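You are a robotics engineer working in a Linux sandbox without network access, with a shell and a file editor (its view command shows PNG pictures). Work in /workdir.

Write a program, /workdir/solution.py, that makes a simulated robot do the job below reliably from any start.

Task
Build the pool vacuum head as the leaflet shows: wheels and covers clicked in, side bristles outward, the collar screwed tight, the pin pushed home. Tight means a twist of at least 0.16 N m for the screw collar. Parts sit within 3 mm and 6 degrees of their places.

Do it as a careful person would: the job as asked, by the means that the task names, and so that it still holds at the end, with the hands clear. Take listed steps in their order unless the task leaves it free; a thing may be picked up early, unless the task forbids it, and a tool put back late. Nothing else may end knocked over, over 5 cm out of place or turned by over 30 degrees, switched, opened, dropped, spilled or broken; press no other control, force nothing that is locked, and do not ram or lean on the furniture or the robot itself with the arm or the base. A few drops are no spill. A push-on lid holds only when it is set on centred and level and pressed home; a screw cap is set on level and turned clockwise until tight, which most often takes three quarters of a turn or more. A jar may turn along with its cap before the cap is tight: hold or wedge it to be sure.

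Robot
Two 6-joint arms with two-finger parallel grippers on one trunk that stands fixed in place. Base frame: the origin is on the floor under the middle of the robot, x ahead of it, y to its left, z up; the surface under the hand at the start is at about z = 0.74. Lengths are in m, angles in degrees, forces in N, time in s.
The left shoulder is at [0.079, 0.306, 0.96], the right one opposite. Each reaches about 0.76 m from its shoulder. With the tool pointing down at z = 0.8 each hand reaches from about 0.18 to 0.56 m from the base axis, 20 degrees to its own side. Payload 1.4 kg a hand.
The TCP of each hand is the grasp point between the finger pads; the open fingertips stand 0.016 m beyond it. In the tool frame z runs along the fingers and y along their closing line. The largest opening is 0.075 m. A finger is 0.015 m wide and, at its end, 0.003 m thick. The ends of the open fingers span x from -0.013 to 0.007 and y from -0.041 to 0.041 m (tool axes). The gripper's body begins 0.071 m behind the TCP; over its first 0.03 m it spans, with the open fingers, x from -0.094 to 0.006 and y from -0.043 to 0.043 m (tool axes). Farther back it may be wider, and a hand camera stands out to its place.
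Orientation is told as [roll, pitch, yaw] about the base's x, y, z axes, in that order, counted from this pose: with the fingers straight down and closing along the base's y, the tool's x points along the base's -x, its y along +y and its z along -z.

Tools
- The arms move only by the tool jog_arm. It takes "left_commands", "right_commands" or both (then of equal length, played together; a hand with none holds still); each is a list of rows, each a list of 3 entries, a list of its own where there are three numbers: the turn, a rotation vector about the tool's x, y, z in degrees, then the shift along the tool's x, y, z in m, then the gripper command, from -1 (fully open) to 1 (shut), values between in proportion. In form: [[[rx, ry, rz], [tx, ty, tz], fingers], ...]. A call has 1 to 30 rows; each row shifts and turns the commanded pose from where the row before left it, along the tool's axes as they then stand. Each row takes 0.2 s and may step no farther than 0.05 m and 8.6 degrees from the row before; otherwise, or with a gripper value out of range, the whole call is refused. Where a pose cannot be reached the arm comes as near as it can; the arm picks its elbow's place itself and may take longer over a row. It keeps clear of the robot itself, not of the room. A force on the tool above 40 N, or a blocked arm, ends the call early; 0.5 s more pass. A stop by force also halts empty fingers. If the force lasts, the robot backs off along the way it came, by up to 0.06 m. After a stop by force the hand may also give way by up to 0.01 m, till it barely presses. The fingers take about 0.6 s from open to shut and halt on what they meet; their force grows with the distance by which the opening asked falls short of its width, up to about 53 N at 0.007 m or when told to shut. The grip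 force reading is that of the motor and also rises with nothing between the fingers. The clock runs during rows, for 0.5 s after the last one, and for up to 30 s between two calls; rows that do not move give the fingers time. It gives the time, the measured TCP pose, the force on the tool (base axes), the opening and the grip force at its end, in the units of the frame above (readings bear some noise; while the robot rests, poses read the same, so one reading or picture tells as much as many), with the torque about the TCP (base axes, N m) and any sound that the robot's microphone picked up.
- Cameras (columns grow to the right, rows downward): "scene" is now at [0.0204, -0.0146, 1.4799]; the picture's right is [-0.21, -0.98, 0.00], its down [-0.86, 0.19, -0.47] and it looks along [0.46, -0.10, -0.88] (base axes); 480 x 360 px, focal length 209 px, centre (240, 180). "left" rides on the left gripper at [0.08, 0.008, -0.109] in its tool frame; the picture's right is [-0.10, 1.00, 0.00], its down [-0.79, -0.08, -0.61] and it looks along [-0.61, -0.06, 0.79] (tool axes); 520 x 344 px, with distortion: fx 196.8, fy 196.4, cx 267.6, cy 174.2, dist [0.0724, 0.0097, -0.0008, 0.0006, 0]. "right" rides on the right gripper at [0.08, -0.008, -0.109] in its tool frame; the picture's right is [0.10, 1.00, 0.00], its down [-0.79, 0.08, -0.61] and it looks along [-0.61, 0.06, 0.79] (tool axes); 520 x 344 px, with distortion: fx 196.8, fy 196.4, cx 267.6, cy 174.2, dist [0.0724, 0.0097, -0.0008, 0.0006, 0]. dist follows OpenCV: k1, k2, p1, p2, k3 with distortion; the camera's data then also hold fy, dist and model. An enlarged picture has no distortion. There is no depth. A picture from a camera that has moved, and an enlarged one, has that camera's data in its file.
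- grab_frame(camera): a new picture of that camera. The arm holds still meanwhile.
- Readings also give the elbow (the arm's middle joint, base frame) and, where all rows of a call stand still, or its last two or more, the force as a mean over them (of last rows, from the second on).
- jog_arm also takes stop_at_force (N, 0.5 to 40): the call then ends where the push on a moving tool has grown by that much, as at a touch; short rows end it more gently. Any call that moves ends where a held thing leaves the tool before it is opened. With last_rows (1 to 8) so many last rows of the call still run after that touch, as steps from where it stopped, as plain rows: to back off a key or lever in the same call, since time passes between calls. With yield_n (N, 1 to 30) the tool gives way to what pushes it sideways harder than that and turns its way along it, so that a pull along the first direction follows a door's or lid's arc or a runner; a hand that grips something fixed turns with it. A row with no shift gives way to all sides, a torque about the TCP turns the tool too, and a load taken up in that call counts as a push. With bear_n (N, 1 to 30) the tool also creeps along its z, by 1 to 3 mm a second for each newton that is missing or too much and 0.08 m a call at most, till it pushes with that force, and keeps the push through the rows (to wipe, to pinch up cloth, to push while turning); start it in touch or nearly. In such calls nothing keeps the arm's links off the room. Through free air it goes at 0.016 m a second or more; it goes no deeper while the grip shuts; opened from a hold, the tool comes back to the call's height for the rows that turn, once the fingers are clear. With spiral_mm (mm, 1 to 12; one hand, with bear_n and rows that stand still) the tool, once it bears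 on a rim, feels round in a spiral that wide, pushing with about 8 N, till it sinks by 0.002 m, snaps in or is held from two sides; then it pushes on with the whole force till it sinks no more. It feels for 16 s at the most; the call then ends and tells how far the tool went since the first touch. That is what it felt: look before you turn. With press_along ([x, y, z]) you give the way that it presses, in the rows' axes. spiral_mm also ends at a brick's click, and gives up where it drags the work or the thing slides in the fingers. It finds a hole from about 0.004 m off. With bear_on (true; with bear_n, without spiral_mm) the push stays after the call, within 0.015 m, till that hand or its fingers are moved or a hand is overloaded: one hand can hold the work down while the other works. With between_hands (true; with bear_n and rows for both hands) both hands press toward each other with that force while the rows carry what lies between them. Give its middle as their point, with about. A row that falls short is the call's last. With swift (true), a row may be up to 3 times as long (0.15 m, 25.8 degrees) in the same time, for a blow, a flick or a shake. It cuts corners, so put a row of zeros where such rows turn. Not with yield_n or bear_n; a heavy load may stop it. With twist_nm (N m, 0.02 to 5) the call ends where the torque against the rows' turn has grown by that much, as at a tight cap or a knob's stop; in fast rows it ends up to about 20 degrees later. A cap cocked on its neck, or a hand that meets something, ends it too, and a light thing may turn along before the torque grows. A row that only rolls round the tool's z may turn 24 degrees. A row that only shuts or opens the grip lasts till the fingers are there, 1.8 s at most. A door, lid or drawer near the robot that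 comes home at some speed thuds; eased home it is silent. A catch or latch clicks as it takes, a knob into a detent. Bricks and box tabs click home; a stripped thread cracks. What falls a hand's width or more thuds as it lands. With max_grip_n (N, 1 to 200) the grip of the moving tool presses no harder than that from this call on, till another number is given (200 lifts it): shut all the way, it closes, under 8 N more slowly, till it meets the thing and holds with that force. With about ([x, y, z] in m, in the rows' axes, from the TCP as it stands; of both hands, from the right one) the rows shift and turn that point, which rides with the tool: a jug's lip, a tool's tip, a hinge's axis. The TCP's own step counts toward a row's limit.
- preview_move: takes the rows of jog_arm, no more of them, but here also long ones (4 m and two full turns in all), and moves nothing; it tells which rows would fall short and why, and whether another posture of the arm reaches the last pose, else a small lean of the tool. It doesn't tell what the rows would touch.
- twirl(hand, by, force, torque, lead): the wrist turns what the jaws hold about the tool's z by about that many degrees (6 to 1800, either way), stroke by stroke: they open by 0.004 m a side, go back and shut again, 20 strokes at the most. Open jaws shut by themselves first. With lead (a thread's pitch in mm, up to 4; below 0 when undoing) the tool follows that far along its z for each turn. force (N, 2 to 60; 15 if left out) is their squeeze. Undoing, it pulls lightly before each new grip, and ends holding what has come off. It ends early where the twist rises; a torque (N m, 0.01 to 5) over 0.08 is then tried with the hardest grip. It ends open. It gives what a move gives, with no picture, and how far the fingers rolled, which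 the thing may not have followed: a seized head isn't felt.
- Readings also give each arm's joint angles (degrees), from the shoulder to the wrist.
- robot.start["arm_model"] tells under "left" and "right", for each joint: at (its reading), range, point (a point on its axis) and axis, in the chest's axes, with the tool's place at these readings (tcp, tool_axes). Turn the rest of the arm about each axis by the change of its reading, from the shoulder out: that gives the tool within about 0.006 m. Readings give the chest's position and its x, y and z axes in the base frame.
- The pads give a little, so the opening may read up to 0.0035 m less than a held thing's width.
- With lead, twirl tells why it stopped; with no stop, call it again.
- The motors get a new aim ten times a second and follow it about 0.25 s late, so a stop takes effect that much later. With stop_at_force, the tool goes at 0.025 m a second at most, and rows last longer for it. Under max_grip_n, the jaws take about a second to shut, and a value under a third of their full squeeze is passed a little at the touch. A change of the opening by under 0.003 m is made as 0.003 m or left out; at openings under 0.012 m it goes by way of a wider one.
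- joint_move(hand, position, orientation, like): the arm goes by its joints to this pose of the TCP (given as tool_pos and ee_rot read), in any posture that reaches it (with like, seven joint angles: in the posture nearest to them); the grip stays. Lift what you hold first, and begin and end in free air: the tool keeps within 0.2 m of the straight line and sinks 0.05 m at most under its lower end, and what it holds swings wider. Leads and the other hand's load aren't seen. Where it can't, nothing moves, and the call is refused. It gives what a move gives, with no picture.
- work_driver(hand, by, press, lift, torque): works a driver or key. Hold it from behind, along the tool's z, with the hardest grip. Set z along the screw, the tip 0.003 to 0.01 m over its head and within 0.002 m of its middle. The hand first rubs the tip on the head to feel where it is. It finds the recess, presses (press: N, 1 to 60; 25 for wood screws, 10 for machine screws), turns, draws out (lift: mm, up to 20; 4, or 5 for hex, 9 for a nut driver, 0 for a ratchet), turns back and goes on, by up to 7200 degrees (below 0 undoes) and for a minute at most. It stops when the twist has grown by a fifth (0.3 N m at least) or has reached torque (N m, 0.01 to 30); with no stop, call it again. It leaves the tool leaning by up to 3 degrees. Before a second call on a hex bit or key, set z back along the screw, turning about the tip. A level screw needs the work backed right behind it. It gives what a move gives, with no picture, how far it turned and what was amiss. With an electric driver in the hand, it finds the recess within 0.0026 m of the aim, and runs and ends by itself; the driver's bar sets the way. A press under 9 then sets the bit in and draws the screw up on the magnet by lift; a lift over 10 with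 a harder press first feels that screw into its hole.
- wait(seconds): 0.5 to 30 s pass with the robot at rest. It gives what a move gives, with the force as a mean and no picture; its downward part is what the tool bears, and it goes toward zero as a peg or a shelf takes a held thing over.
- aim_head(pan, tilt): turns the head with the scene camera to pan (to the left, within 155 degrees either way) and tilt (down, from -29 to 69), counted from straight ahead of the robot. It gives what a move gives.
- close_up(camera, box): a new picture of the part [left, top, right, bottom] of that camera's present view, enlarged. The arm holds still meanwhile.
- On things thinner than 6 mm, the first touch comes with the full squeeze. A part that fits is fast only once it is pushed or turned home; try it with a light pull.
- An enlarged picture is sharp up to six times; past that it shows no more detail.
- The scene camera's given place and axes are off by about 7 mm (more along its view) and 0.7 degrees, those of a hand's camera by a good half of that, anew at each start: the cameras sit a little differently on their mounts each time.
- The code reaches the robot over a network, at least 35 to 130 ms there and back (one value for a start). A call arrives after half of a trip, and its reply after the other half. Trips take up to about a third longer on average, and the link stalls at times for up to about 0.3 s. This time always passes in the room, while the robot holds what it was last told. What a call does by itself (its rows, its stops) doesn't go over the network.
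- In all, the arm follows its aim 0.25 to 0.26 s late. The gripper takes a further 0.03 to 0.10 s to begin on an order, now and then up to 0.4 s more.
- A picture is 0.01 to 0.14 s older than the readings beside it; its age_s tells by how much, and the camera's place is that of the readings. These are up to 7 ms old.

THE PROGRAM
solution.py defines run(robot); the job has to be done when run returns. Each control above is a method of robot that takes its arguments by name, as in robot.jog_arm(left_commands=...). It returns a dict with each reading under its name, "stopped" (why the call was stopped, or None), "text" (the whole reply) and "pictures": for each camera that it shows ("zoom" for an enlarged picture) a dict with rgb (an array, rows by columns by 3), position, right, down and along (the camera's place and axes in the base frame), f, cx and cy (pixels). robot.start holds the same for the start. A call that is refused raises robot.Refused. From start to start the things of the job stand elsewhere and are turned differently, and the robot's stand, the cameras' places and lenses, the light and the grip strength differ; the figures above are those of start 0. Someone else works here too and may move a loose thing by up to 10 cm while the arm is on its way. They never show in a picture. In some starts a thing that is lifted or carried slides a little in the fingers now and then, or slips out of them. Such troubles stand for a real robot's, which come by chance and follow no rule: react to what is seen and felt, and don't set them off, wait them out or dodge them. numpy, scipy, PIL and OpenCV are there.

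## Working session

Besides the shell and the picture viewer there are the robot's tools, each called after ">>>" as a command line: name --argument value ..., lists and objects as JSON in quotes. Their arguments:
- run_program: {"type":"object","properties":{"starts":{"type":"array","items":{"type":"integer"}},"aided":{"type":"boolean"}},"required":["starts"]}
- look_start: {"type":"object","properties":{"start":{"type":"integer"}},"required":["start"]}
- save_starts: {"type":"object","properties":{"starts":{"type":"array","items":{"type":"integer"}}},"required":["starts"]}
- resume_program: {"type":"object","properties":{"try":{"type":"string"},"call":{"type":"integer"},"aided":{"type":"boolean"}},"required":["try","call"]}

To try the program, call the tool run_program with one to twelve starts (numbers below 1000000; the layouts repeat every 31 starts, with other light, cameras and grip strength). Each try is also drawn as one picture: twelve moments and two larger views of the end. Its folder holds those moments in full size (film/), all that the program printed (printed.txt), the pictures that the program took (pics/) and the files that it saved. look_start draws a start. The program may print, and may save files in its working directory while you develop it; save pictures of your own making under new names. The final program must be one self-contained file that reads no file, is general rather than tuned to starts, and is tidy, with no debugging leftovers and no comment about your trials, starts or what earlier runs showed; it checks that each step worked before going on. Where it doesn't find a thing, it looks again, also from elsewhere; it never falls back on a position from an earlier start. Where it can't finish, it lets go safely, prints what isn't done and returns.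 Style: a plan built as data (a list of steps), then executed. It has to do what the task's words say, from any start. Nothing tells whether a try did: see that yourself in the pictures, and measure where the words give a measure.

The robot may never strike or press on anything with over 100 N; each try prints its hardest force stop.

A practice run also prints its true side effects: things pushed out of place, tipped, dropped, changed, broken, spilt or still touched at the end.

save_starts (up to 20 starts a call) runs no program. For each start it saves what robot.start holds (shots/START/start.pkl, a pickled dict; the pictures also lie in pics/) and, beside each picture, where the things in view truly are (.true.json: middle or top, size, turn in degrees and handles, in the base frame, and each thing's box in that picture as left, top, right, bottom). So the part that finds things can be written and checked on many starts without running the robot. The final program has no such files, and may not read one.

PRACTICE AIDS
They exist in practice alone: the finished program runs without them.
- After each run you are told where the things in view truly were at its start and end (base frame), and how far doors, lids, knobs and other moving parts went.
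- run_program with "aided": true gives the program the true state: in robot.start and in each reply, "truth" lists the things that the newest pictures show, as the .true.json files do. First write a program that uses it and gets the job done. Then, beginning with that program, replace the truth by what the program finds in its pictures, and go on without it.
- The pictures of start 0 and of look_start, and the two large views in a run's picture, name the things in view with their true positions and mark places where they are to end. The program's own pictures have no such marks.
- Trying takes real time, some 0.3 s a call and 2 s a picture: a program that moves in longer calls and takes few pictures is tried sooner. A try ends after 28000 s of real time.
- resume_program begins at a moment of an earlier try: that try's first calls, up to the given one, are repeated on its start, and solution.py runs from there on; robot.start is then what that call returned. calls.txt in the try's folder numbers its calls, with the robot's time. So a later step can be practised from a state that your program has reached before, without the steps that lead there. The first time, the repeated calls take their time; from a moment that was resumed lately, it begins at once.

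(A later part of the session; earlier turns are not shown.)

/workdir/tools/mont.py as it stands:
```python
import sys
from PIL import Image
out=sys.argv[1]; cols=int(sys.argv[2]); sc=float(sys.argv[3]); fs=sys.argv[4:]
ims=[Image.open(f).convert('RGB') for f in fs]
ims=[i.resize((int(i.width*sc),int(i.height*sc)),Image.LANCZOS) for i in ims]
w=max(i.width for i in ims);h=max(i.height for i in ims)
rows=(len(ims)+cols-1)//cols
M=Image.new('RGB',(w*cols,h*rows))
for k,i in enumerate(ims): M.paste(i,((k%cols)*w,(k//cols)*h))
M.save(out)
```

```bash
cd /workdir && cat src/b_models.py src/a_geometry.py
```

```text
# ---------------------------------------------------------------- the things, in mm

PLATE = 16 * MM
SIGNS = (-1, 1)
CORNERS = [(1, 1), (1, -1), (-1, 1), (-1, -1)]


def oblong(x, y, half_x, half_y, z):
    return [(x + a * half_x, y + b * half_y, z) for a, b in ((-1, -1), (1, -1), (1, 1), (-1, 1))]


def wall(shape, axis, inner, side, span, thick, high, bevel):
    """A wall along an axis, from `inner` outward to that side, with a lead-in on its inner top edge."""
    outer = inner + side * thick
    section = [(inner, 0), (outer, 0), (outer, high), (inner + side * bevel, high), (inner, high - 1.5 * bevel)]
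    shape.prism(section if axis == 'x' else [(v, u) for u, v in section], axis, *span)


def plate_shape():
    s = Shape()
    s.loop(oblong(0, 0, 75, 180, 0))
    s.box((-75, 75), (-180, 180), (-5.6, 0), False)
    for a, b in CORNERS:
        s.loop(oblong(36 * a, 134 * b, 21.5, 8.5, 0))
    return s


def deck_shape():
    s = plate_shape()
    s.loop(oblong(0, 0, 75, 180, -5.6))
    for a, b in CORNERS:
        x, slot, frame = 36 * a, 134 * b, 77 * b
        for c in SIGNS:
            wall(s, 'x', slot + 17.2 * c, c, (x - 8.05, x + 8.05), 4.25, 10.6, 1.6)
            for d in SIGNS:
                wall(s, 'y', x + 3.8 * d, d, (slot + 8.9 * c, slot + 17.4 * c), 4.25, 10.6, 1.6)
            wall(s, 'x', frame + 27.4 * c, c, (x - 18.7, x + 18.7), 3.3, 5, 1.3)
            wall(s, 'y', x + 15.4 * c, c, (frame - 27.4, frame + 27.4), 3.3, 5, 1.3)
    for c in SIGNS:
        s.box((-22, 22), (169 * c - 1.95, 169 * c + 1.95), (0, 17.2))
        s.box((54 + 11.67 * c, 54 + 14.17 * c), (-12.3, 12.3), (0, 15.6))
        s.rim(4.4, 5.9 * c, 'y', (34.2, 54))
    s.box((43.2, 64.8), (-5.9, 5.9), (0, 43.85))
    s.box((48.4, 59.6), (18.7, 22.25), (0, 39.65))
    s.drum(21.85, 0, 16, rims=(0,))
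    s.drum(22.1, 16, 29.7, rims=(1,))
    s.drum(21.85, 29.7, 32.6, rims=(1,))
    s.drum(16.45, 32.6, 45.5)
    s.prism(circle(16) * 15.3, 'z', 45.5, 47.1, False)
    s.rim(15.3, 47.1)
    s.rim(13.3, 47.1)
    return s


def wheel_shape():
    s = Shape()
    s.drum(20, -5.85, 5.85, 'y')
    s.prism(circle(16) * 18.8, 'y', -7.06, 7.06, False)
    s.drum(3.5, -17.4, 17.4, 'y')
    for c in SIGNS:
        s.rim(15.9, 7.06 * c, 'y')
        s.rim(18.8, 7.06 * c, 'y')
    return s


def block_shape(x, y, z):
    s = Shape()
    s.box((-x, x), (-y, y), (-z, z))
    return s


def weight_shape():
    s = block_shape(14.8, 26.8, 8.45)
    for c in SIGNS:
        s.path([(4.8 * c, -10, 8.45), (4.8 * c, 10, 8.45)])
    return s


def brush_shape():
    s = block_shape(28.5, 8.33, 11.84)
    s.box((-25.55, 25.55), (8.33, 21.2), (-8.5, 1.5))
    return s


def ring_shape():
    s = Shape()
    s.drum(21.5, -1.8, 1.8, bore=16.93)
    for c in SIGNS:
        s.rim(16.93, 1.8 * c)
    return s


def swivel_shape():
    s = Shape()
    s.drum(21.3, -29, -27)
    s.drum(19.2, -27, 27, rims=(0,))
    s.prism(circle(16) * 18.3, 'z', 27, 29, False)
    s.rim(18.3, 29)
    s.rim(15.9, 29)
    return s


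def collar_shape():
    s = Shape()
    s.drum(27.5, -11.9, 11.9)
    s.rim(19.9, 11.9)
    return s


def fork_shape():
    s = Shape()
    s.drum(14, -8.5, 62)
    s.rim(11.3, 62)
    s.box((-10.8, 10.8), (-12.3, 12.3), (-16.7, -8.5))
    for c in SIGNS:
        s.box((-10.8, 10.8), (6.5 * c, 12.3 * c), (-62, -16.7))
        s.rim(4.35, 12.3 * c, 'y', (-27.7, 0))
    return s


def pin_shape():
    s = block_shape(7.8, 9.7, 7.8)
    s.drum(3.95, 9.7, 38, 'y')
    s.prism(circle(16) * 2.4, 'y', 38, 39.5, False)
    s.rim(2.4, 39.5, 'y')
    return s


def stand_shape():
    s = Shape()
    s.box((-27, 27), (-27, 27), (0, 3))
    s.box((-30, 30), (-9, 9), (3, 14))
    return s


def tray_shape():
    s = Shape()
    s.box((-135, 135), (-26, 26), (0, 3))
    for x in (-100, -33, 33, 100):
        s.box((x - 19, x + 19), (-11, 11), (3, 9))
    return s


def finger_shape(opening):
    """The fingers in the tool frame: their solids, and their outline as the hand's camera sees it."""
    s = Shape()
    knuckle = [(8.2, 0, -12.3), (8.2, 7.4, -12.3), (-29, 0, -12.3), (-29, 4, -12.3)]
    for c in SIGNS:
        def placed(points):
            return [(x, c * (opening / MM / 2 + thick), z) for x, thick, z in points]
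        s.solid(placed([(7, 0, 16), (7.8, 2.6, 15.7), (-3.5, 0, 16), (-3.5, 2.6, 15.7), *knuckle]))
        s.solid(placed([(8.5, 22, -47.6), (8.5, 1, -66), (8.5, 22, -66), (-60, 2, -47), (-60, 12, -66), *knuckle]))
        s.path(placed([(-45.4, 2.1, -30), (-16.1, 0.1, 1.7), (-3.45, 0.1, 15.9), (7, 0.1, 16), (7.8, 2.58, 15.7),
                       (8.2, 7.42, -12.3), (8.5, 22, -47.6)]))
    return s


def hand_shape(opening):
    s = finger_shape(opening)
    s.box((-94, 8), (-47, 47), (-135, -66), False)
    return s


def spins(axis, degrees):
    return [rot(np.eye(3)['xyz'.index(axis)] * a * DEG) for a in degrees]


def seat(x, y, z, yaw=0):
    return pose(np.array([x, y, z]) * MM, rz(yaw * DEG))


@dataclass
class Pinch:
    """A way to hold a part: the fingertips' place and the tool's axes in the part's frame."""
    tool: np.ndarray
    width: float
    cost: float
    fits: bool


def pinches(at, width, headings, leans=range(-30, 51, 10), cost=0.0, fits=True, frame=np.eye(3)):
    """Holds from above at that point, closing along the y of each heading; `fits` if they serve at the seat."""
    return [Pinch(pose(np.array(at) * MM, frame @ rz(h * DEG) @ ry(-a * DEG) @ DOWN) @ pose(-FINGERTIPS),
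                  width * MM, cost, fits) for h in headings for a in leans]


@dataclass(eq=False)
class Kind:
    name: str
    shape: Shape
    tone: str
    period: int                                         # yaw after which it looks the same; 0 if round
    plain: float                                        # the rating at which a picture plainly shows it
    pinches: list = ()
    seats: list = ()                                    # its places in the deck's frame
    gates: tuple = ()                                   # narrows: mm before the seat, and the play to either side
    nose: float = 0                                     # mm from its origin to what leads through the gates
    pushes: tuple = (6,)                                # N with which it is pushed home, in turn
    clicks: bool = False
    squeeze: float = 50
    same: list = (np.eye(3),)                           # turns that leave it as it is
    either: list = None                                 # those of them that the hand may have at the seat
    rests: list = (np.eye(3),)                          # the ways it can lie
    inward: tuple = (0, 0, -1)
    floor: float = 0.0                                  # the height of what it lies on at first
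    short: float = 0                                    # mm before the seat at which it is let go
    weight: float = 0.2
    aim: float = 1.5                                    # mm by which the fingers may miss their place on it
    farther: float = 0                                  # mm by which its rounded edges make it look farther away
    proud: float = 2.5                                  # mm by which it may stand before its seat when let go
    zoom: float = 2.2

    def top(self, T):
        return apply(T, np.vstack(self.shape.corners))[:, 2].max()

    def bottom(self, T):
        return apply(T, np.vstack(self.shape.corners))[:, 2].min()

    def lying(self, R, x, y, floor=None):
        floor = self.floor if floor is None else floor
        return pose((x, y, TABLE + floor - (np.vstack(self.shape.corners) @ R[2]).min()), R)

    def settled(self, T):
        """The pose T, tilted to the nearest of the ways to lie."""
        up = T[2, :3]
        rests = [S @ R[2] for R in self.rests for S in self.same]
        return turned(T, turn_onto(T[:3, :3] @ max(rests, key=lambda rest: rest @ up), UP))

    def like(self, T, other):
        """Of the poses that look the same as T, the one turned most like the other."""
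        twins = HALF if self.period == 180 and len(self.same) == 1 else self.same
        return pose(T[:3, 3], min((T[:3, :3] @ S for S in twins), key=lambda R: angle(R.T @ other[:3, :3])))

    def guesses(self, x, y, step=15):
        return [self.lying(rz(a * DEG) @ R, x, y) for i, R in enumerate(self.rests)
                for a in range(0, 360 if i else max(1, self.period), step)]


FINGERTIPS = np.array([1.5, 0, 11]) * MM
ROUND, HALF = spins('z', range(0, 360, 15)), spins('z', (0, 180))

DECK = Kind('deck', deck_shape(), 'blue', 360, 1.3, floor=PLATE - 5.6 * MM)
DECK_PLATE = plate_shape()
TRAY = Kind('tray', tray_shape(), 'card', 180, 1.3)
STAND = Kind('stand', stand_shape(), 'card', 180, 1.1)
WHEEL = Kind('wheel', wheel_shape(), 'white', 180, 0.95,
             pinches((0, 0, 15), 14.1, [0]) + pinches((0, 0, 0), 40, [90], range(-90, 91, 10), 1, False),
             [seat(36 * a, 134 * b, 4.3) for a, b in CORNERS], [(26.3, 4, 1.8), (16.5, 4, 1.4), (10, 1.9, 1.4)],
             pushes=(10, 20), clicks=True, same=[S @ H for S in spins('y', range(0, 360, 15)) for H in HALF],
             either=HALF, rests=[np.eye(3), rx(56 * DEG)], farther=-1.2)
WEIGHT = Kind('weight', weight_shape(), 'grey', 180, 1.35,
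              pinches((0, 0, 5.5), 29.6, [90]) + pinches((0, 0, 5.5), 53.6, [0], cost=1),
              [seat(36 * a, 77 * b, 8.45) for a, b in CORNERS], [(5, 1.4, 1.4)], 8.45, weight=2.2, same=HALF,
              farther=-1, proud=1.2)
COVER = Kind('cover', block_shape(18.4, 30.5, 7.5), 'yellow', 180, 1.5,
             pinches((0, 0, 3.5), 36.8, [90]) + pinches((0, 0, 3.5), 61, [0], cost=1.5),
             [seat(36 * a, 77 * b, 12.5) for a, b in CORNERS], [(11.9, 0.55, 0.55)], 7.5, pushes=(10, 20), clicks=True,
             squeeze=40, same=HALF, farther=1.3)
BRUSH = Kind('brush', brush_shape(), 'dark', 360, 1.45,
             pinches((0, 0, 4), 57, [90, 270]) + pinches((0, 0, 9.5), 16.7, [0, 180], cost=0.7),
             [seat(0, 169, 11.84), seat(0, -169, 11.84, 180)], [(20, 0.6, 1.2)], 11.84, pushes=(10, 18), farther=-1)
RING = Kind('ring', ring_shape(), 'red', 0, 1.4,
            pinches((0, 0, 3), 43, [0], range(-20, 41, 10)) + pinches((0, 0, 4.8), 43, [0], range(-10, 11, 10), 2),
            [seat(0, 0, 36)], [(12.9, 1.3, 1.3)], 1.8, pushes=(), squeeze=10, same=ROUND, short=2, aim=0.8, proud=4,
            floor=14 * MM)
SWIVEL = Kind('swivel', swivel_shape(), 'white', 0, 0.95, pinches((0, 0, 12), 38.4, [0]),
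              [seat(0, 0, 67.8)], [(8.4, 1.3, 1.3)], 29, squeeze=30, same=ROUND)
COLLAR = Kind('collar', collar_shape(), 'dark', 0, 1.45, pinches((0, 0, 3), 55, [0], range(-10, 41, 10)),
              [seat(0, 0, 35.2)], [(73.5, 3, 3), (50, 1.4, 1.4)], pushes=(4,), squeeze=30, same=ROUND, short=8, proud=11)
FORK = Kind('fork', fork_shape(), 'white', 180, 0.85, pinches((0, 0, 30), 28, range(0, 180, 15)),
            [seat(54, 0, 62)], [(44, 4, 0.6), (15.6, 2.5, 4)], 62, same=HALF, zoom=1.7)
PIN = Kind('pin', pin_shape(), 'orange', 360, 1.4,
           pinches((0, -3, 2), 15.6, [90], (42, 46, 50)) + pinches((0, 0, 2), 15.6, [90, 270], fits=False),
           [seat(54, -21.8, 34.2)], [(30, 1.5, 1.5)], 39.5, pushes=(3,), inward=(0, 1, 0), proud=1.5)
PARTS = [WHEEL, WEIGHT, COVER, BRUSH, RING, SWIVEL, COLLAR, FORK, PIN]
from contextlib import suppress
from dataclasses import dataclass, replace
from functools import lru_cache

import cv2
import numpy as np
from scipy.optimize import least_squares
from scipy.spatial import ConvexHull
from scipy.spatial.transform import Rotation
from scipy.special import ndtr

MM = 1e-3
DEG = np.pi / 180
TABLE = 0.74
UP = np.array([0.0, 0.0, 1.0])
DOWN = np.diag([-1.0, 1.0, -1.0])


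# ---------------------------------------------------------------- geometry

def rot(v):
    """The rotation matrix of a rotation vector."""
    a = np.sqrt(v[0] ** 2 + v[1] ** 2 + v[2] ** 2) + 1e-12
    K = np.array([[0, -v[2], v[1]], [v[2], 0, -v[0]], [-v[1], v[0], 0]]) / a
    return np.eye(3) + np.sin(a) * K + (1 - np.cos(a)) * K @ K


def rx(a):
    return rot((a, 0, 0))


def ry(a):
    return rot((0, a, 0))


def rz(a):
    return rot((0, 0, a))


def rotvec(R):
    return Rotation.from_matrix(R).as_rotvec()


def angle(R):
    return np.arccos(np.clip((np.trace(R) - 1) / 2, -1, 1))


def turn_onto(a, b):
    """The least rotation that takes direction a to direction b."""
    v = np.cross(a, b)
    return rot(unit(v) * np.arctan2(norm(v), np.dot(a, b)))


def norm(v):
    return float(np.linalg.norm(v))


def unit(v):
    return np.asarray(v) / (norm(v) + 1e-12)


def pose(p=(0, 0, 0), R=None):
    T = np.eye(4)
    T[:3, 3] = p
    if R is not None:
        T[:3, :3] = R
    return T


def inv(T):
    return pose(-T[:3, :3].T @ T[:3, 3], T[:3, :3].T)


def shifted(T, d):
    return pose(T[:3, 3] + d, T[:3, :3])


def turned(T, R):
    """The pose T turned about its own origin by R, given in the outer frame."""
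    return pose(T[:3, 3], R @ T[:3, :3])


def apply(T, P):
    return P @ T[:3, :3].T + T[:3, 3]


def offset(A, B):
    """Shift and turn, in the outer frame, that take pose A to pose B."""
    return np.r_[B[:3, 3] - A[:3, 3], rotvec(B[:3, :3] @ A[:3, :3].T)]


def moved(T, x):
    return pose(T[:3, 3] + x[:3], rot(x[3:]) @ T[:3, :3])


def circle(n, start=0.0):
    a = (np.arange(n) + start) * 2 * np.pi / n
    return np.c_[np.cos(a), np.sin(a)]


def grid(*axes):
    return np.stack(np.meshgrid(*axes, indexing='ij'), -1).reshape(-1, len(axes))


AXES = {'z': np.eye(3), 'x': np.eye(3)[[2, 0, 1]], 'y': np.eye(3)[[1, 2, 0]]}


class Shape:
    """Convex solids, which hide what is behind them, and the edges that a picture shows. Built in mm."""

    def __init__(self):
        self.corners, self.planes, self.lines, self.rims, self.barrels = [], [], [], [], []

    def solid(self, points):
        points = np.array(points, float) * MM
        planes = ConvexHull(points).equations
        self.corners.append(points)
        self.planes.append(planes[np.unique(planes.round(6), axis=0, return_index=True)[1]].astype(np.float32))

    def path(self, points):
        points = np.array(points, float) * MM
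        self.lines += zip(points, points[1:])

    def loop(self, points):
        self.path([*points, points[0]])

    def prism(self, outline, axis, lo, hi, edges=True):
        a, b = (np.array([[u, v, w] for u, v in outline], float) @ AXES[axis].T for w in (lo, hi))
        self.solid(np.r_[a, b])
        if edges:
            self.loop(a)
            self.loop(b)
            self.lines += zip(a * MM, b * MM)

    def box(self, x, y, z, edges=True):
        self.prism([(x[0], y[0]), (x[1], y[0]), (x[1], y[1]), (x[0], y[1])], 'z', *z, edges)

    def rim(self, r, height, axis='z', at=(0, 0)):
        self.rims.append((AXES[axis], np.array([*at, height]) * MM, r * MM))

    def drum(self, r, lo, hi, axis='z', at=(0, 0), rims=(0, 1), bore=0):
        """A cylinder, or a tube where a bore is given."""
        ring = circle(16)
        if bore:
            for a, b in zip(ring, np.roll(ring, 1, 0)):
                self.prism(np.array([a * r, b * r, b * bore * 1.02, a * bore * 1.02]) + at, axis, lo, hi, False)
        else:
            self.prism(ring * r + at, axis, lo, hi, False)
        for i in rims:
            self.rim(r, (lo, hi)[i], axis, at)
        self.barrels.append((AXES[axis], np.array(at) * MM, r * MM, lo * MM, hi * MM))

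    def samples(self, eye, gap):
        """Points on the edges and on the outlines of round sides as seen from eye, and their tangents."""
        lines, points, tangents = list(self.lines), [], []
        for A, at, r, lo, hi in self.barrels:
            e = (eye @ A)[:2] - at
            for side in (-1, 1):
                a = np.arctan2(e[1], e[0]) + side * np.arccos(r / max(norm(e), r * 1.001))
                c = at + r * np.array([np.cos(a), np.sin(a)])
                lines.append((A @ [*c, lo], A @ [*c, hi]))
        a, b = np.array(lines).transpose(1, 0, 2)
        length = np.linalg.norm(b - a, axis=1)
        n = np.floor(length / gap + 0.37).astype(int)
        i = np.repeat(np.arange(len(n)), n)
        t = (np.arange(n.sum()) - np.repeat(np.cumsum(n) - n, n) + 0.5) / n[i]
        points.append(a[i] + t[:, None] * (b - a)[i])
        tangents.append((b - a)[i] / length[i, None])
        for A, centre, r in self.rims:
            c = circle(max(6, int(2 * np.pi * r / gap)), 0.3)
            points.append((centre + r * c @ np.eye(3)[:2]) @ A.T)
            tangents.append(c @ [[0, 1, 0], [-1, 0, 0]] @ A.T)
        return np.vstack(points), np.vstack(tangents)

    def hides(self, P, eye, grow=-0.12 * MM):
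        """Which of the points P a solid, grown by so much, hides from eye."""
        if not len(P) or not self.planes:
            return np.zeros(len(P), bool)
        E = np.vstack(self.planes) - np.float32([0, 0, 0, grow])
        first = np.cumsum([0] + [len(e) for e in self.planes[:-1]])
        a = E[:, :3] @ P.T.astype(np.float32) + E[:, 3:]
        b = (E[:, :3] @ eye.astype(np.float32) + E[:, 3])[:, None]
        t = a / np.where(a == b, np.float32(1e-9), a - b)
        enter = np.maximum.reduceat(np.where(a > 0, np.where(b > 0, 9, t), 0), first)
        leave = np.minimum.reduceat(np.where(b > 0, t, 1), first)
        return (enter < leave).any(0)
```

```bash
cd /workdir && cat src/f_plan.py src/e_bench.py
```

```text
# ---------------------------------------------------------------- room to move

def cloud(shape, gap):
    """Points, about gap apart, along the edges and across the faces of the shape's solids."""
    points = []
    for corners in shape.corners:
        for a, b, c in corners[ConvexHull(corners).simplices]:
            n = int(max(norm(a - b), norm(b - c), norm(c - a)) / gap) + 1
            w = grid(np.arange(n + 1), np.arange(n + 1)) / n
            w = w[w.sum(1) <= 1.001]
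            points.append(a + w @ [b - a, c - a])
    points = np.vstack(points)
    points = points[np.argsort(-np.linalg.norm(points - points.mean(0), axis=1))]
    return points[np.unique(np.round(points / gap), axis=0, return_index=True)[1]].astype(np.float32)


@lru_cache(maxsize=64)
def finger_cloud(width):
    """The fingers, shut on a thing of that width and let go of it."""
    shut, loose = (cloud(finger_shape(w), 4 * MM) for w in (width + 3 * MM, min(WIDEST, width + 14 * MM)))
    keep = np.arange(len(shut)) % 4 == 0
    return np.r_[shut[(shut[:, 2] > 0) | keep], loose[loose[:, 2] > 0], loose[loose[:, 2] <= 0][::3]]


def body_cloud():
    s = Shape()
    s.box((-94, 8), (-47, 47), (-105, -68), False)
    s.drum(38, -200, -105, at=(-44, 0))
    s.box((66, 97), (-23, 23), (-128, -95), False)
    s.box((0, 66), (-15, 15), (-135, -112), False)
    return cloud(s, 15 * MM)


BODY = body_cloud()
GUARDS = np.array([(x, y * c, z, r) for c in SIGNS for x, y, z, r in (      # balls that the robot keeps off its stand
    (-3, 35, -5, 36), (-3, 50, -49, 35), (77, 5, -128, 41), (-82, 46, -60, 40))]) * MM
STAND_EDGE = np.array([0.143, 0.85])
EYE, SIGHT = np.array([80, 0, -109]) * MM, unit([-0.42, 0, 0.9])


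def placed(poses, points):
    poses = poses.astype(np.float32)
    return points @ poses[..., :3, :3].swapaxes(-1, -2) + poses[..., None, :3, 3]


class Relief:
    """The height of whatever stands on the table, with a narrow, a middling and a wide margin around it."""
    CELL, CORNER = 2 * MM, np.float32([-0.4, -1.0])

    def __init__(self, solids):
        top = np.full((1000, 700), TABLE, np.float32)
        for P in sorted((apply(T, c) for shape, T in solids for c in shape.corners), key=lambda P: P[:, 2].max()):
            hull = cv2.convexHull(np.round((P[:, :2] - self.CORNER) / self.CELL).astype(np.int32))
            cv2.fillConvexPoly(top, hull, float(max(TABLE, P[:, 2].max())))
        self.maps = [cv2.dilate(top, cv2.getStructuringElement(cv2.MORPH_ELLIPSE, (n, n))) for n in (3, 9, 19)]

    def gap(self, P, margin):
        """How high the lowest of the points P is over what is under it."""
        cell = np.clip((P[..., :2] - self.CORNER) / self.CELL + 0.5, 0, [699, 999]).astype(int)
        return (P[..., 2] - self.maps[margin][cell[..., 1], cell[..., 0]]).min(-1)


def reach_cost(arm, tools, shifts):
    """How awkward the tool poses are for the arm, also when so shifted; infinite where it can't take them."""
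    leeway = np.min([arm.chain.leeway(arm.calibration.rough_joints(pose(d) @ tools)) for d in shifts], 0)
    lean = np.arccos(np.clip(-tools[..., 2, 2], -1, 1))
    x, z = np.moveaxis(np.maximum(placed(tools, GUARDS[:, :3])[..., ::2] - STAND_EDGE, 0), -1, 0)
    room = (np.hypot(x, z) - GUARDS[:, 3]).min(-1)
    cost = ((lean / (30 * DEG)) ** 2 + (np.maximum(0, 22 * DEG - leeway) / (14 * DEG)) ** 2
            + (np.maximum(0, 50 * MM - room) / (20 * MM)) ** 2)
    return np.where((leeway > 2 * DEG) & (lean < 58 * DEG) & (room > 12 * MM), cost, np.inf)


def crowding_cost(tools, width, relief):
    """How near the hand comes to things, and whether they block its camera; infinite where it would touch."""
    fingers, body = placed(tools, finger_cloud(width)), placed(tools, BODY)
    sight = placed(tools, np.float32(np.linspace(EYE, FINGERTIPS, 14)[:-2]))
    cost = 0.8 * (relief.gap(fingers, 1) < 0) + 1.0 * (relief.gap(body, 2) < 15 * MM) + 1.5 * (relief.gap(sight, 0) < 0)
    return np.where((relief.gap(fingers, 0) > 0.5 * MM) & (relief.gap(body, 1) > 5 * MM), cost, np.inf)


def hold_costs(arm, poses, turns, holds, relief, shifts):
    """For each pose of a part and each hold: the cost with the best of the turns, and the tool's pose."""
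    turns = np.array([pose(R=R) for R in turns])
    tools = np.array(poses)[:, None, None] @ turns @ np.array([hold.tool for hold in holds])[:, None]
    cost = reach_cost(arm, tools, shifts)
    rank = np.argsort(np.argsort(cost, -1), -1)
    cost[rank >= max(3, 200 // len(poses))] = np.inf
    for i, hold in enumerate(holds):
        open_ = np.isfinite(cost[:, i])
        if open_.any():
            cost[:, i][open_] += hold.cost + crowding_cost(tools[:, i][open_], hold.width, relief)
    best = cost.argmin(-1)[..., None]
    return np.take_along_axis(cost, best, -1)[..., 0], np.take_along_axis(tools, best[..., None, None], 2)[:, :, 0]


class Route:
    """The cheapest ways to bring a part of some kind to a seat, if need be by setting it down on the way.
    With `clear_of` it has to be set down, and well away from that pose."""
    RELAY = 4.0
    LIFTS = (UP * 0, UP * 0.045)

    def __init__(self, bench, arms, kind, seat, clear_of=None):
        self.bench, self.arms, self.kind, self.seat, self.clear_of = bench, arms, kind, seat, clear_of
        self.spots, self.relays = None, 0

    def to_seat(self, arm, holds, relief, hover=True):
        kind, inward = self.kind, self.bench.deck[:3, :3] @ self.kind.inward
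        before = -inward * (kind.gates[0][0] + 12) * MM
        T = shifted(self.bench.deck @ self.seat, -inward * kind.short * MM)
        shifts = (0 * UP, before, before + UP * 0.02) if hover else [0 * UP]
        cost, tools = hold_costs(arm, [T], kind.either or kind.same, holds, relief, shifts)
        return np.where([hold.fits for hold in holds], cost[0], np.inf), tools[0]

    def places(self, relief):
        """Free places on the table; for a part that is put aside, also far from the deck."""
        places = grid(np.arange(0.24, 0.62, 0.012), np.arange(-0.6, 0.6, 0.012), [TABLE + MM])
        radius = np.linalg.norm(np.vstack(self.kind.shape.corners)[:, :2], axis=1).max()
        ring = np.c_[np.r_[circle(12), circle(6) / 2] * radius, np.zeros(18)]
        free = self.bench.on_table(places, radius + 0.015) & (relief.gap(places[:, None] + ring, 2) > 0)
        if self.clear_of is None:
            free &= abs(places[:, 1]) < 0.42
        else:
            free &= np.linalg.norm(places - self.clear_of[:3, 3], axis=1) > 0.24
        places = places[free]
        return places[spread(places[:, :2], 28, np.linalg.norm(places[:, :2] - [0.3, 0], axis=1).argmin(), 0.04)]

    def find_spots(self, thing):
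        """Poses in which to set the part down, and what it costs to go on from each."""
        kind, relief = self.kind, Relief(self.bench.obstacles(thing))
        lies = [(kind.lying(rz(a * DEG) @ R, x, y, 0), self.RELAY + 4 * i) for x, y, _ in self.places(relief)
                for i, R in enumerate(kind.rests) for a in range(0, max(1, 360 if i else kind.period), 30)]
        poses, tolls = (np.array(x) for x in zip(*lies))
        there = np.array([hold_costs(arm, poses, kind.same, kind.pinches, relief, self.LIFTS)[0] for arm in self.arms])
        onward = direct = np.array([self.to_seat(arm, kind.pinches, relief)[0] for arm in self.arms])
        for _ in range(3):
            rest = tolls + (there + onward[:, None]).min((0, 2))
            onward = np.minimum(direct, (there + rest[:, None]).min(1))
        if self.clear_of is not None:
            others = [t.T for t in self.bench.loose if t is not thing] + [self.bench.deck @ S for S in BRUSH.seats]
            rest = np.minimum(rest, 20) / 4 + [(0.25 / min(apart(T, other) for other in others)) ** 2 for T in poses]
            onward = (there + rest[:, None]).min(1)
        self.spots = poses, rest, onward

    def options(self, thing):
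        """Every way to take the thing: its cost, the arm, the hold and the tool's pose."""
        kind, relief = self.kind, Relief(self.bench.obstacles(thing))
        sunk = UP * max(0, TABLE - kind.bottom(thing.T))
        for i, arm in enumerate(self.arms):
            cost, tools = hold_costs(arm, [shifted(thing.T, sunk)], kind.same, kind.pinches, relief, self.LIFTS)
            onward = self.spots[2][i] if self.spots else self.to_seat(arm, kind.pinches, relief)[0]
            for c, hold, tool in zip(cost[0] + onward, kind.pinches, tools[0]):
                yield c, arm, hold, shifted(tool, -sunk)

    def pick(self, thing, near=None):
        """The best way to take the thing; one near a given arm and pose is preferred."""
        def rank(option):
            cost, arm, _, tool = option
            return cost + 0.7 * (near is not None and (near[0] is not arm or angle((inv(tool) @ near[1])[:3, :3]) > 0.26))
        best = min(self.options(thing), key=rank)
        if not self.spots and (best[0] > self.RELAY + 1 or self.clear_of is not None):
            self.find_spots(thing)
            best = min(self.options(thing), key=rank)
        return best

    def choose(self, things):
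        """The thing that is best taken next."""
        things = sorted(things, key=lambda thing: min(option[0] for option in self.options(thing)))
        if self.pick(things[0])[0] > self.RELAY + 1:
            things.sort(key=lambda thing: self.pick(thing)[0])
        return things[0]

    def place(self, arm, hold, afresh=False):
        """Where to take a part that is so held: the tool's pose there, and whether that is at the seat."""
        relief = Relief(self.bench.obstacles())
        (cost,), (tool,) = self.to_seat(arm, [hold], relief)
        if not np.isfinite(cost):
            (cost,), (tool,) = self.to_seat(arm, [hold], relief, hover=False)
            cost += 3
        cost += 100 * afresh
        if cost > self.RELAY + 2 + 2 * self.relays:
            if not self.spots:
                self.find_spots(None)
            poses, rest, _ = self.spots
            costs, tools = hold_costs(arm, poses, self.kind.same, [hold], relief, self.LIFTS)
            costs = costs[:, 0] + np.minimum(rest, 50) + 2 * np.linalg.norm(poses[:, :2, 3] - arm.T[:2, 3], axis=1)
            if costs.min() < cost:
                self.relays += 1
                return tools[costs.argmin(), 0], False
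        if not np.isfinite(cost):
            raise Trouble('there is no place within reach for it')
        return tool, True


def best_hold(arms, busy, poses, holds, relief, spans=(1,)):
    """The arm, and its tool's poses, with which to hold a part through a span of successive ones of these poses."""
    options = []
    for arm in arms:
        cost, tools = hold_costs(arm, poses, [np.eye(3)], holds, relief, (0 * UP, 0.025 * UP))
        options += [(cost[i:i + span, j].max() + 0.7 * (arm is not busy) - span / 2, arm, tools[i:i + span, j])
                    for span in spans for i, j in np.ndindex(len(poses) - span + 1, len(holds))]
    cost, arm, tools = min(options, key=lambda o: o[0])
    note('best hold', '%.1f' % cost, len(tools), arm.side, arm.calibration.joints(tools[0]) / DEG, arm.calibration.joints(tools[-1]) / DEG)  # DEV
    if not np.isfinite(cost):
        raise Trouble('neither hand gets at it')
    return arm, tools


def best_pull(arms, thing, relief):
    """The arm, the tool's pose with the fingertips on or just behind a part, and the way to draw it from there."""
    kind, options = thing.kind, []
    top, half = np.r_[thing.T[:2, 3], kind.top(thing.T) - MM], abs(kind.shape.corners[0]).max(0)
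    for arm in arms:
        x, y, _ = top - arm.chain.root
        heading = rz(np.arctan2(y, x))
        turns = [heading @ ry(-a) @ rz(h) @ DOWN for a, h in grid(np.arange(20, 58, 6), [-90, -45, 0, 45, 90]) * DEG]
        for aside in (0, -25, 25, -45, 45):
            out = heading @ rz(aside * DEG)[:, 0]
            track = top - np.outer(np.linspace(0, 0.08, 9), out)
            if relief.gap(track * [1, 1, 0] + UP * (TABLE + MM), 2) < 0:
                continue
            for beyond in np.linspace(0, (half / np.maximum(abs(out @ thing.T[:3, :3]), 1e-6)).min() + 8 * MM, 6):
                tools = np.array([pose(top + out * beyond, R) @ pose([0, 0, -16 * MM]) for R in turns])
                cost = reach_cost(arm, tools, (0 * UP, 0.025 * UP, -0.07 * out)) / 4 + abs(aside) / 45 - beyond / 0.01
                cost += sum(crowding_cost(pose(UP * 5 * MM - out * d) @ tools, 0, relief) for d in (0, 0.035, 0.07)) / 3
                options.append((cost.min(), arm, tools[cost.argmin()], -0.07 * out))
    cost, *best = min(options, key=lambda o: o[0], default=[np.inf])
    if not np.isfinite(cost):
        raise Trouble(f'the {kind.name} is out of reach')
    return best


def spread(points, count, first, least=0.0):
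    """Indices of up to so many points that lie far from each other."""
    chosen, distance = [first], np.linalg.norm(points - points[first], axis=1)
    while len(chosen) < count and distance.max() > least:
        chosen.append(distance.argmax())
        distance = np.minimum(distance, np.linalg.norm(points - points[chosen[-1]], axis=1))
    return chosen


def viewpoints(arm, point, distances, relief, clear=0.03):
    """Tool poses from which the hand's camera looks down at the point past the fingertips, and their joints."""
    tools = np.array([pose(point, rz(h) @ ry(-a) @ rx(b) @ DOWN) @ pose(-EYE - SIGHT * d) for h, a, b, d in
                      grid(np.arange(0, 360, 15) * DEG, np.array([-30, -15, 0, 12, 25]) * DEG,
                           np.array([-15, 0, 15]) * DEG, distances)])
    q = arm.calibration.rough_joints(tools)
    good = arm.chain.leeway(q) > 12 * DEG
    good[good] = relief.gap(placed(tools[good], np.r_[BODY, finger_cloud(WIDEST)]), 2) > clear
    return tools[good], q[good]


def way_over(arm, goal, relief, load):
    """The lowest path by which the tool, with a load's points, passes from over its place to over the goal."""
    points = np.r_[BODY, finger_cloud(round(arm.opening, 3))[::3], load].astype(np.float32)
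    ends, best = (arm.T, goal), (np.inf, None)
    for height in np.arange(min(T[2, 3] for T in ends), 1.1, 0.012):
        a, b = (arm.calibration.joints(shifted(T, UP * max(0, height - T[2, 3]))) for T in ends)
        middle = arm.calibration.pose((a + b) / 2)
        outward = unit((middle[:3, 3] - arm.chain.root) * [1, 1, 0])
        for detour in (0, -0.06, 0.06, -0.12, -0.18) if apart(*ends) > 0.12 else (0,):
            via = arm.calibration.joints(shifted(middle, outward * detour + UP * max(0, height - middle[2, 3])))
            path = np.r_[np.linspace(a, via, 16), np.linspace(via, b, 16)[1:]]
            cost = height + 0.15 * abs(detour)
            if cost < best[0] and relief.gap(placed(np.array([arm.calibration.pose(q) for q in path]), points),
                                             2).min() > 12 * MM:
                best = cost, (a, via, b)
        if height > best[0]:
            break
    if best[1] is None:
        raise Trouble('there is no free way')
    return best[1]


# ---------------------------------------------------------------- what is where

def leaflet_shape():
    """The room that the leaflet takes up behind the deck."""
    s = Shape()
    for i in range(6):
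        s.box((255 + 15 * i, 420), (-225, 225), (0, 50 + 50 * i), False)
    return s


def trunk_shape():
    """The room that the robot's own stand and shoulders take up."""
    s = Shape()
    s.box((-150, 170), (-450, 450), (740, 900), False)
    for y in (-300, 0, 300):
        s.drum(70, 900, 1080, at=(60 * bool(y), y))
    return s


LEAFLET = leaflet_shape()
UNSEEN = block_shape(300, 700, 124)                     # the room in which the tallest part may stand
TRUNK = trunk_shape(), pose()


def level(T):
    return turned(T, turn_onto(T[:3, 2], UP))


def apart(A, B):
    return norm((A - B)[:2, 3])


@dataclass(eq=False)
class Thing:
    kind: Kind
    T: np.ndarray
    askew: bool = False                                 # it lies on something uneven


class Bench:
    """The deck, the parts fitted to it (in its frame) and the loose things on the table."""

    def __init__(self, robot):
        self.robot, self.deck, self.middle = robot, None, None
        self.fitted, self.loose, self.mistaken, self.carried = [], [], [], None

    def assembly(self, without=None):
        return [(DECK.shape, self.deck)] + [(t.kind.shape, self.deck @ t.T) for t in self.fitted if t is not without]

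    def solids(self, without=None, near=None):
        things = [(t.kind.shape, t.T) for t in self.loose if t is not without]
        return [(s, T) for s, T in self.assembly(without) + things
                if near is None or apart(T, near) < (0.3 if s in (DECK.shape, TRAY.shape) else 0.15)]

    def obstacles(self, without=None):
        return self.solids(without) + [(LEAFLET, pose(self.middle)), TRUNK]

    def airspace(self):
        """The obstacles, and all the room that the fork may take up if it has not been found."""
        return self.obstacles() + [(UNSEEN, pose(self.middle + [0.1, 0, 0]))] * self.missing(FORK)

    def top(self):
        return max(apply(T, np.vstack(shape.corners))[:, 2].max() for shape, T in self.assembly())

    def on_table(self, P, inset=0.0):
        x, y = np.moveaxis(P[..., :2] - self.middle[:2], -1, 0)
        return ((x > inset - 0.195) & (x < 0.42 - inset) & (abs(y) < 0.645 - inset)
                & ((x < 0.265 - inset) | (abs(y) > 0.235 + inset)))

    def missing(self, kind):
        return max(1, len(kind.seats)) - sum(t.kind is kind for t in self.loose + self.fitted) - (self.carried is kind)

    def overview(self):
        """Finds the deck and the loose things with the scene camera."""
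        pic = mosaic(self.robot)
        P = pic.ground(TABLE + PLATE)
        ahead = ((abs(P[..., 0] - 0.42) < 0.32) & (abs(P[..., 1]) < 0.5)).astype(np.float32)
        guesses = [DECK.lying(rz(a * DEG), *pic.on_plane(u, UP * (TABLE + PLATE))[:2])
                   for u in blobs(pic, DECK, ahead, 1) for a in range(-40, 41, 2)]
        if not guesses:
            raise Trouble('the deck is not in sight')
        others = []
        T = search(DECK_PLATE, 'blue', guesses, pic, others, 0.14)[0][1]
        T = fit(DECK_PLATE, T, [pic], belief((10, 10, 8), (0.2, 0.2, 5)), others, (10, 6, 3), tone='blue')[0]
        T, quality = fit(DECK.shape, T, [pic], belief((10, 10, 8), (0.2, 0.2, 5)), others, (3, 2))
        if quality < 0.2:
            raise Trouble('the deck is not in sight')
        flat = shifted(level(T), UP * (TABLE + PLATE - T[2, 3]))
        pic.T = flat @ inv(T) @ pic.T
        if self.deck is None or apart(flat, self.deck) > 0.02 or angle(flat[:3, :3].T @ self.deck[:3, :3]) > 3 * DEG:
            self.deck = flat
        if self.middle is None:
            self.middle = np.array([*flat[:2, 3], TABLE])
        self.survey(pic, [], 2.0, self.mistaken)

    def survey(self, pic, hand, radius, mistaken=(), around=None):
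        """Finds anew all the loose things that the picture shows within that radius."""
        P = pic.ground(TABLE + 0.015)
        around = pose(self.middle) if around is None else around
        free = self.on_table(P) & (np.linalg.norm(P[..., :2] - around[:2, 3], axis=2) < radius)
        self.loose = [t for t in self.loose if apart(t.T, around) > radius - 0.02 or t.kind in (TRAY, STAND) and hand
                      or share_seen(t.kind.shape, t.T, pic, hand + self.solids(t, t.T)) < 0.7]
        for shape, T in hand + self.assembly():
            free &= cv2.dilate(pic.cover(shape, T), np.ones((5, 5))) == 0
        for kinds in ([FORK], [SWIVEL], [COLLAR], [TRAY], [RING, COVER, PIN], [STAND], [BRUSH, WEIGHT, WHEEL]):
            kinds = [kind for kind in kinds if self.missing(kind) > 0]
            unclaimed = free.copy()
            for thing in self.loose:
                if thing.kind not in (TRAY, STAND) or STAND in kinds:
                    unclaimed &= cv2.dilate(pic.cover(thing.kind.shape, thing.T), np.ones((5, 5))) == 0
            found = [f for kind in kinds for f in self.candidates(kind, pic, hand, unclaimed.astype(np.float32))]
            for score, kind, T in sorted(found, key=lambda f: f[1].plain - f[0]):
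                if (self.missing(kind) > 0 and score > kind.plain and not self.taken(kind, T, pic)
                        and not any(k is kind and apart(T, M) < 0.025 for k, M in mistaken)):
                    self.loose.append(Thing(kind, kind.like(T, self.deck)))
                    dev_fit('survey', kind.name, score, T)  # DEV

    def candidates(self, kind, pic, hand, free):
        heights = {FORK: (0.02, 0.06, 0.11), SWIVEL: (0.01, 0.055)}.get(kind, [kind.lying(np.eye(3), 0, 0)[2, 3] - TABLE])
        for u in blobs(pic, kind, free, 14 if kind.tone in ('white', 'grey', 'dark') else 3 + self.missing(kind)):
            places = [pic.on_plane(u, UP * (TABLE + h)) for h in heights]
            guesses = [T for p in places for T in kind.guesses(*p[:2], {TRAY: 5, FORK: 30}.get(kind, 15))]
            others = hand + [(t.kind.shape, t.T) for t in self.loose
                             if t.kind in (FORK, SWIVEL) and apart(t.T, guesses[0]) < 0.2]
            score, T = match(kind, guesses, pic, others, {TRAY: 0.13, FORK: 0.04}.get(kind, 0.025))[0]
            if share_seen(kind.shape, T, pic, others) > 0.35:
                yield score, kind, T

    def taken(self, kind, T, pic):
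        """Whether another thing already accounts for that place or for that part of the picture."""
        mask = pic.cover(kind.shape, T)
        return any(apart(T, t.T) < 0.024 or (mask & pic.cover(t.kind.shape, t.T)).sum() > 0.6 * mask.sum()
                   for t in self.loose if (t.kind.tone == 'card') == (kind.tone == 'card'))

    def inspect(self, arm, thing, rough):
        """Measures a loose thing with the hand's camera; False if it is not there."""
        kind, hand = thing.kind, [(hand_shape(arm.opening), arm.T)]
        others, poses = hand + self.solids(thing, thing.T), [thing.T]
        if rough:
            wide = arm.picture()
            guesses = poses if thing.askew else kind.guesses(*thing.T[:2, 3], 12)
            poses = [T for _, T in match(kind, guesses, wide, hand, 0.03, 5)]
        close = arm.picture(poses[0][:3, 3], 1.7 if kind is FORK else 2.5)
        info, found = belief((5, 5, 3), (4, 4, 8) if kind is WHEEL or thing.askew else (1, 1, 8)), []
        expected = (lambda T: T) if thing.askew else kind.settled
        for T in poses:
            T, quality = fit(kind.shape, T, [close], info, others, (4, 2, 1, 0.6), expected(T))
            found.append((rating(kind, T, quality, close, others), T))
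        T = max(found, key=lambda f: f[0])[1]
        T, quality = measure(kind.shape, T, [close], info, others, expected(T))
        score = rating(kind, T, quality, close, others)
        dev_fit('inspect', kind.name, (score, quality), T, close, kind.shape, others)  # DEV
        if quality < 0.22 or score < 0.7 * kind.plain:
            return False
        thing.T = kind.like(T, thing.T)
        if rough:
            self.check_neighbours(wide, hand, thing)
        return True

    def check_neighbours(self, pic, hand, thing):
        for other in self.loose:
            if other is not thing and apart(other.T, thing.T) < 0.16:
                others = hand + self.solids(other, other.T)
                if share_seen(other.kind.shape, other.T, pic, others) > 0.7:
                    score, T = match(other.kind, [other.T], pic, hand, 0.025)[0]
                    if score > other.kind.plain:
                        other.T = T

    def sight_deck(self, pics, hand, reach):
        """The deck's pose, within reach of where it was, in a whole and an enlarged picture; and how well it fits."""
        dev_deck(self, pics, hand, reach)  # DEV
        others, T = hand + self.assembly()[1:], self.deck
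        for reaches in [(30, 20), (12, 8), (5, 3)][reach <= 20 * MM:]:
            info = belief(reach / MM / 2, reach / MM / 8)
            T = Outline(DECK.shape, T, pics[:1], others, 'blue').fit(T, info, reaches, self.deck)[0]
        T = Outline(DECK.shape, T, pics, others, gap=8).best([self.deck, T], belief(6, 2), 4, 0.005)[0]
        T, quality = fit(DECK.shape, T, pics, belief(5, 2), others, (1.2, 0.7))
        dev_fit('deck', 'deck', quality, T, pics[-1], DECK.shape, others)  # DEV
        return T, quality

    def glimpse_deck(self, pic, hand):
        """The same from an enlarged picture alone, for when the hand has hardly moved."""
        others, info = hand + self.assembly()[1:], belief((3, 3, 0.5), (0.15, 0.15, 1))
        T = Outline(DECK.shape, self.deck, [pic], others, gap=7).best([self.deck], info, 3, 0.005, self.deck)[0]
        T, quality = fit(DECK.shape, T, [pic], info, others, (1.2, 0.6), self.deck)
        dev_fit('deck', 'glimpse', quality, T, pic, DECK.shape, others)  # DEV
        return T, quality
```

```bash
cd /workdir && cat tools/lg.sh tools/ov.sh; cat dev/hooks.py; ls runs/019_start66; tools/lg.sh 019_start66 1000 1180 | cut -c1-170
```

```text
#!/bin/bash
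# lg.sh run from to [pattern to drop]
awk -v a=$2 -v b=$3 '$2>=a && $2<=b' runs/$1/log.txt | grep -vE "${4:- fit }" | sed -E 's/ +/ /g; s/\[ /[/g; s/\. /.0 /g' | cut -c1-150
#!/bin/bash
# ov.sh run t0 t1 stage-pattern sed-selection [cols] [scale]
python tools/mont.py tmp/m.png ${6:-3} ${7:-1} $(awk -v a=$2 -v b=$3 '$2>=a && $2<=b' runs/$1/log.txt | grep -E "fit [0-9]+ ($4)" | awk -v r=$1 '{printf "runs/%s/ov/%03d_%s_%s.jpg\n",r,$4,$5,$6}' | sed -n "$5")


import pickle, time, traceback, os
np.set_printoptions(precision=1, suppress=True, linewidth=220)
DEV = dict(moves=[], fits=[], decks=[], t=0, n=0, keys=set(), log=None, calls=0)
def note(*a):
    if DEV['log'] is None: DEV['log'] = open('log.txt', 'w')
    print('%4d %5.0f' % (DEV['calls'], DEV['t']), *a, file=DEV['log'], flush=True)
def dev_reply(arm, r):
    DEV['t'] = r['time']
    new = set(r) - DEV['keys']; DEV['keys'] |= set(r)
    if new and len(new) < 6: note('KEYS', {k: str(r[k])[:150] for k in new})
    if r.get('stopped'): note('STOPPED', r['stopped'], '|', r['text'][:300].replace('\n', ' '))
def dev_move(arm, path, way, peak):
    DEV['moves'].append(dict(t=DEV['t'], side=arm.side, q0=path[0], goal=path[-1], q=arm.q, aim=peak, way=way, load=arm.load))
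def dev_kick(arm, turns, start): DEV.setdefault('kicks', []).append(dict(t=DEV['t'], side=arm.side, turns=turns, got=arm.q - start, q=start, st=arm.friction.sticking.copy(), load=arm.load))
def dev_pic(pic): return dict(jpg=cv2.imencode('.jpg', pic.rgb, [1, 95])[1], f=pic.f, c=pic.centre, cam=pic.T, d=pic.distance)
def dev_deck(bench, pics, hand, reach):
    w = DEV['w']; K = {id(k.shape): k.name for k in PARTS}
    DEV['decks'].append(dict(n=DEV['n'] + 1, t=DEV['t'], pics=[dev_pic(p) for p in pics], tool=hand[0][1], w=w.arm.opening, held=[(K[id(s)], T) for s, T in hand[1:]], reach=reach, deck=bench.deck, side=w.arm.side,
                             fitted=[(t.kind.name, t.T) for t in bench.fitted], q=w.arm.q, strain=w.arm.strain, mount=w.arm.mount, load=w.arm.load))
def dev_fit(stage, name, q, T, pic=None, shape=None, others=(), extra=None):
    if pic is None: return
    DEV['n'] += 1; os.makedirs('ov', exist_ok=True); im = pic.rgb.copy()
    for p in visible(shape, T, pic, others, 6)[1]: cv2.circle(im, tuple(np.round(p * 16).astype(int)), 8, (255, 0, 0), -1, cv2.LINE_AA, 4)
    cv2.putText(im, '%d %s %s %s' % (DEV['n'], stage, name, np.round(q, 2).tolist()), (3, 14), 0, .5, (0, 255, 0), 1)
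    cv2.imwrite('ov/%03d_%s_%s.jpg' % (DEV['n'], stage, name), im[..., ::-1])
    if stage != 'deck': note('   fit', DEV['n'], stage, name, np.round(q, 2).tolist(), T[:3, 3] * 1e3)
    if stage in ('inspect', 'held', 'seated'):
        DEV['fits'].append(dict(n=DEV['n'], stage=stage, name=name, q=q, T=T, jpg=cv2.imencode('.jpg', pic.rgb, [1, 93])[1], f=pic.f, c=pic.centre, cam=pic.T, tool=others[0][1], w=DEV['w'].arm.opening, deck=DEV['w'].bench.deck, extra=extra))
class Counting:
    def __init__(s, robot): s.r = robot; s.start = robot.start; s.Refused = robot.Refused
    def __getattr__(s, k):
        def f(**kw):
            DEV['calls'] += 1
            return getattr(s.r, k)(**kw)
        return f
def dev_state(w, name, step):
    S = dict(calls=DEV['calls'], step=step, arms=[{k: getattr(a, k) for k in ('aim', 'q', 'mount', 'fingers', 'load', 'opening', 'strain')} | dict(cal=a.calibration.values, views=a.calibration.views, fr=(a.friction.terms, a.friction.spread)) for a in w.arms],
             arm=w.arm and w.arm.side, deck=w.bench.deck, middle=w.bench.middle, loose=[(t.kind.name, t.T) for t in w.bench.loose], fitted=[(t.kind.name, t.T) for t in w.bench.fitted],
             start={k: v for k, v in DEV['start'].items() if k not in ('pictures', 'text', 'truth')} | dict(pictures={k: dict(v, rgb=v['rgb'].shape) for k, v in DEV['start']['pictures'].items()}))
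    os.makedirs('state', exist_ok=True); pickle.dump(S, open('state/%s.pkl' % name, 'wb')); note('STATE', name)
def dev_restore(robot, S):
    now = robot.start; st = S['start']; robot.start = DEV['start'] = dict(st, pictures={k: dict(v, rgb=np.zeros(v['rgb'], np.uint8)) for k, v in st['pictures'].items()})
    w = DEV['w'] = Job(robot); K = {k.name: k for k in PARTS + [TRAY, STAND]}
    for a, s in zip(w.arms, S['arms']):
        for k in ('aim', 'q', 'mount', 'fingers', 'load', 'opening', 'strain'): setattr(a, k, s[k])
        a.calibration.use(s['cal']); a.calibration.views = s['views']; a.friction.terms, a.friction.spread = s['fr']
        if a.side == S['arm']: w.arm = a
    b = w.bench; b.deck, b.middle = S['deck'], S['middle']; b.loose = [Thing(K[n], T) for n, T in S['loose']]; b.fitted = [Thing(K[n], T) for n, T in S['fitted']]
    DEV['calls'] = S['calls']; w.step = S['step']
    return w
def dev_save():
    pickle.dump(dict(moves=DEV['moves'], fits=DEV['fits'], decks=DEV['decks'], kicks=DEV.get('kicks')), open('data.pkl', 'wb'))
def dev_claim(tag):
    for k in range(99):
        try: os.close(os.open('/tmp/claim_%s_%d' % (tag, k), os.O_CREAT | os.O_EXCL)); return k
        except FileExistsError: pass
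def dev_run(robot, only=range(99), state=None, go_on=False):
    robot = Counting(robot); DEV['start'] = robot.start; t0 = time.time(); failed = []
    w = DEV['w'] = dev_restore(robot, state) if state else Job(robot)
    try:
        for i, (name, *step) in enumerate(plan()):
            if state and i <= state['step'] or i not in only or {18: 17, 20: 19}.get(i) in failed: continue
            note('STEP', i, name, 'real %.0f cpu %.0f' % (time.time() - t0, time.process_time()))
            trouble = w.attempt(*step)
            if trouble:
                print('FAILED', name, repr(trouble)); failed += [i] + [20] * (i == 19); w.give_up()
                if not go_on or i == 0: break
            dev_state(w, '%02d' % i, i); dev_save()
    except Exception as e:
        note(traceback.format_exc()); print(repr(e))
    dev_save()
calls.txt
data.pkl
film
film.png
log.txt
ov
pics
printed.txt
solution.py
state
 547 1000 stroke 10 False w 54.2 [-2.3 0.7 -1.4 0.9 -0.2 -99.6] [-0.13, 0.02, 0.03] [2.0 1.4 0.8]
 553 1010 SEATED collar 0.63 0.63 [0.0 0.0 0.5 -1.7 -0.8 -0.0 ] [0.0 0.0 0.5] 
 553 1010 deck moved [-0.1 -0.1 -0.1 -0.0 0.0 -0.0 ]
 555 1014 trim 2 [0.0 0.9 0.0 -1.3 0.0 0.3]
 557 1028 KEYS {'stopped in row 30 (right hand)': 'the torque grew by the amount asked; the commanded pose is now the measured one'}
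 557 1028 STOPPED stopped in row 30 (right hand): the torque grew by the amount asked; the commanded pose is now the measured one | time: 1027.5 left_
 559 1030 resists [-0.0 0.0 -0.1 0.1 -0.0 0.2] [0.11, -0.14, 0.42]
 559 1030 stroke 11 True w 54.2 [-0.8 0.3 -0.1 1.1 0.2 -65.0 ] [0.11, -0.14, 0.42] [-4.2 -3.4 -1.8]
 564 1038 SEATED collar 0.62 0.63 [0.1 0.1 -0.0 -1.8 -0.9 0.0 ] [0.1 0.1 -0.1] 
 564 1038 deck moved [0.9 -0.8 0.0 0.0 0.0 -0.2]
 565 1041 STATE 18
 574 1053 take fork right 2.2 at [631.5 -198.5 801.6] w 0.028 q [8.6 56.7 53.5 40.1 71.2 -30.9]
 581 1064 trim 3 [0.0 -0.2 0.0 0.9 0.6 0.6]
 582 1067 grip 0.0 28.0 43.5
 583 1068 TROUBLE Trouble('the fingers did not shut on the fork as they should')
 589 1076 take fork right 2.0 at [632.2 -198.8 802.6] w 0.028 q [9.6 54.8 57.0 37.0 74.4 -29.7]
 594 1085 trim 1 [0.0 -1.2 0.0 -0.5 0.7 -0.3]
 595 1088 grip 0.0 28.0 0.1
 596 1090 TROUBLE Trouble('the fingers did not shut on the fork as they should')
 606 1101 TROUBLE Lost('the fork is not where it was')
 623 1133 sweep [0.6 -0.3 0.7] ['fork']
 627 1144 sweep [0.6 -0.5 0.7] ['fork']
 631 1156 sweep [0.4 -0.5 0.7] ['fork']
 635 1167 sweep [0.4 -0.3 0.7] []
 639 1173 TROUBLE Lost('the fork is not where it was')
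```

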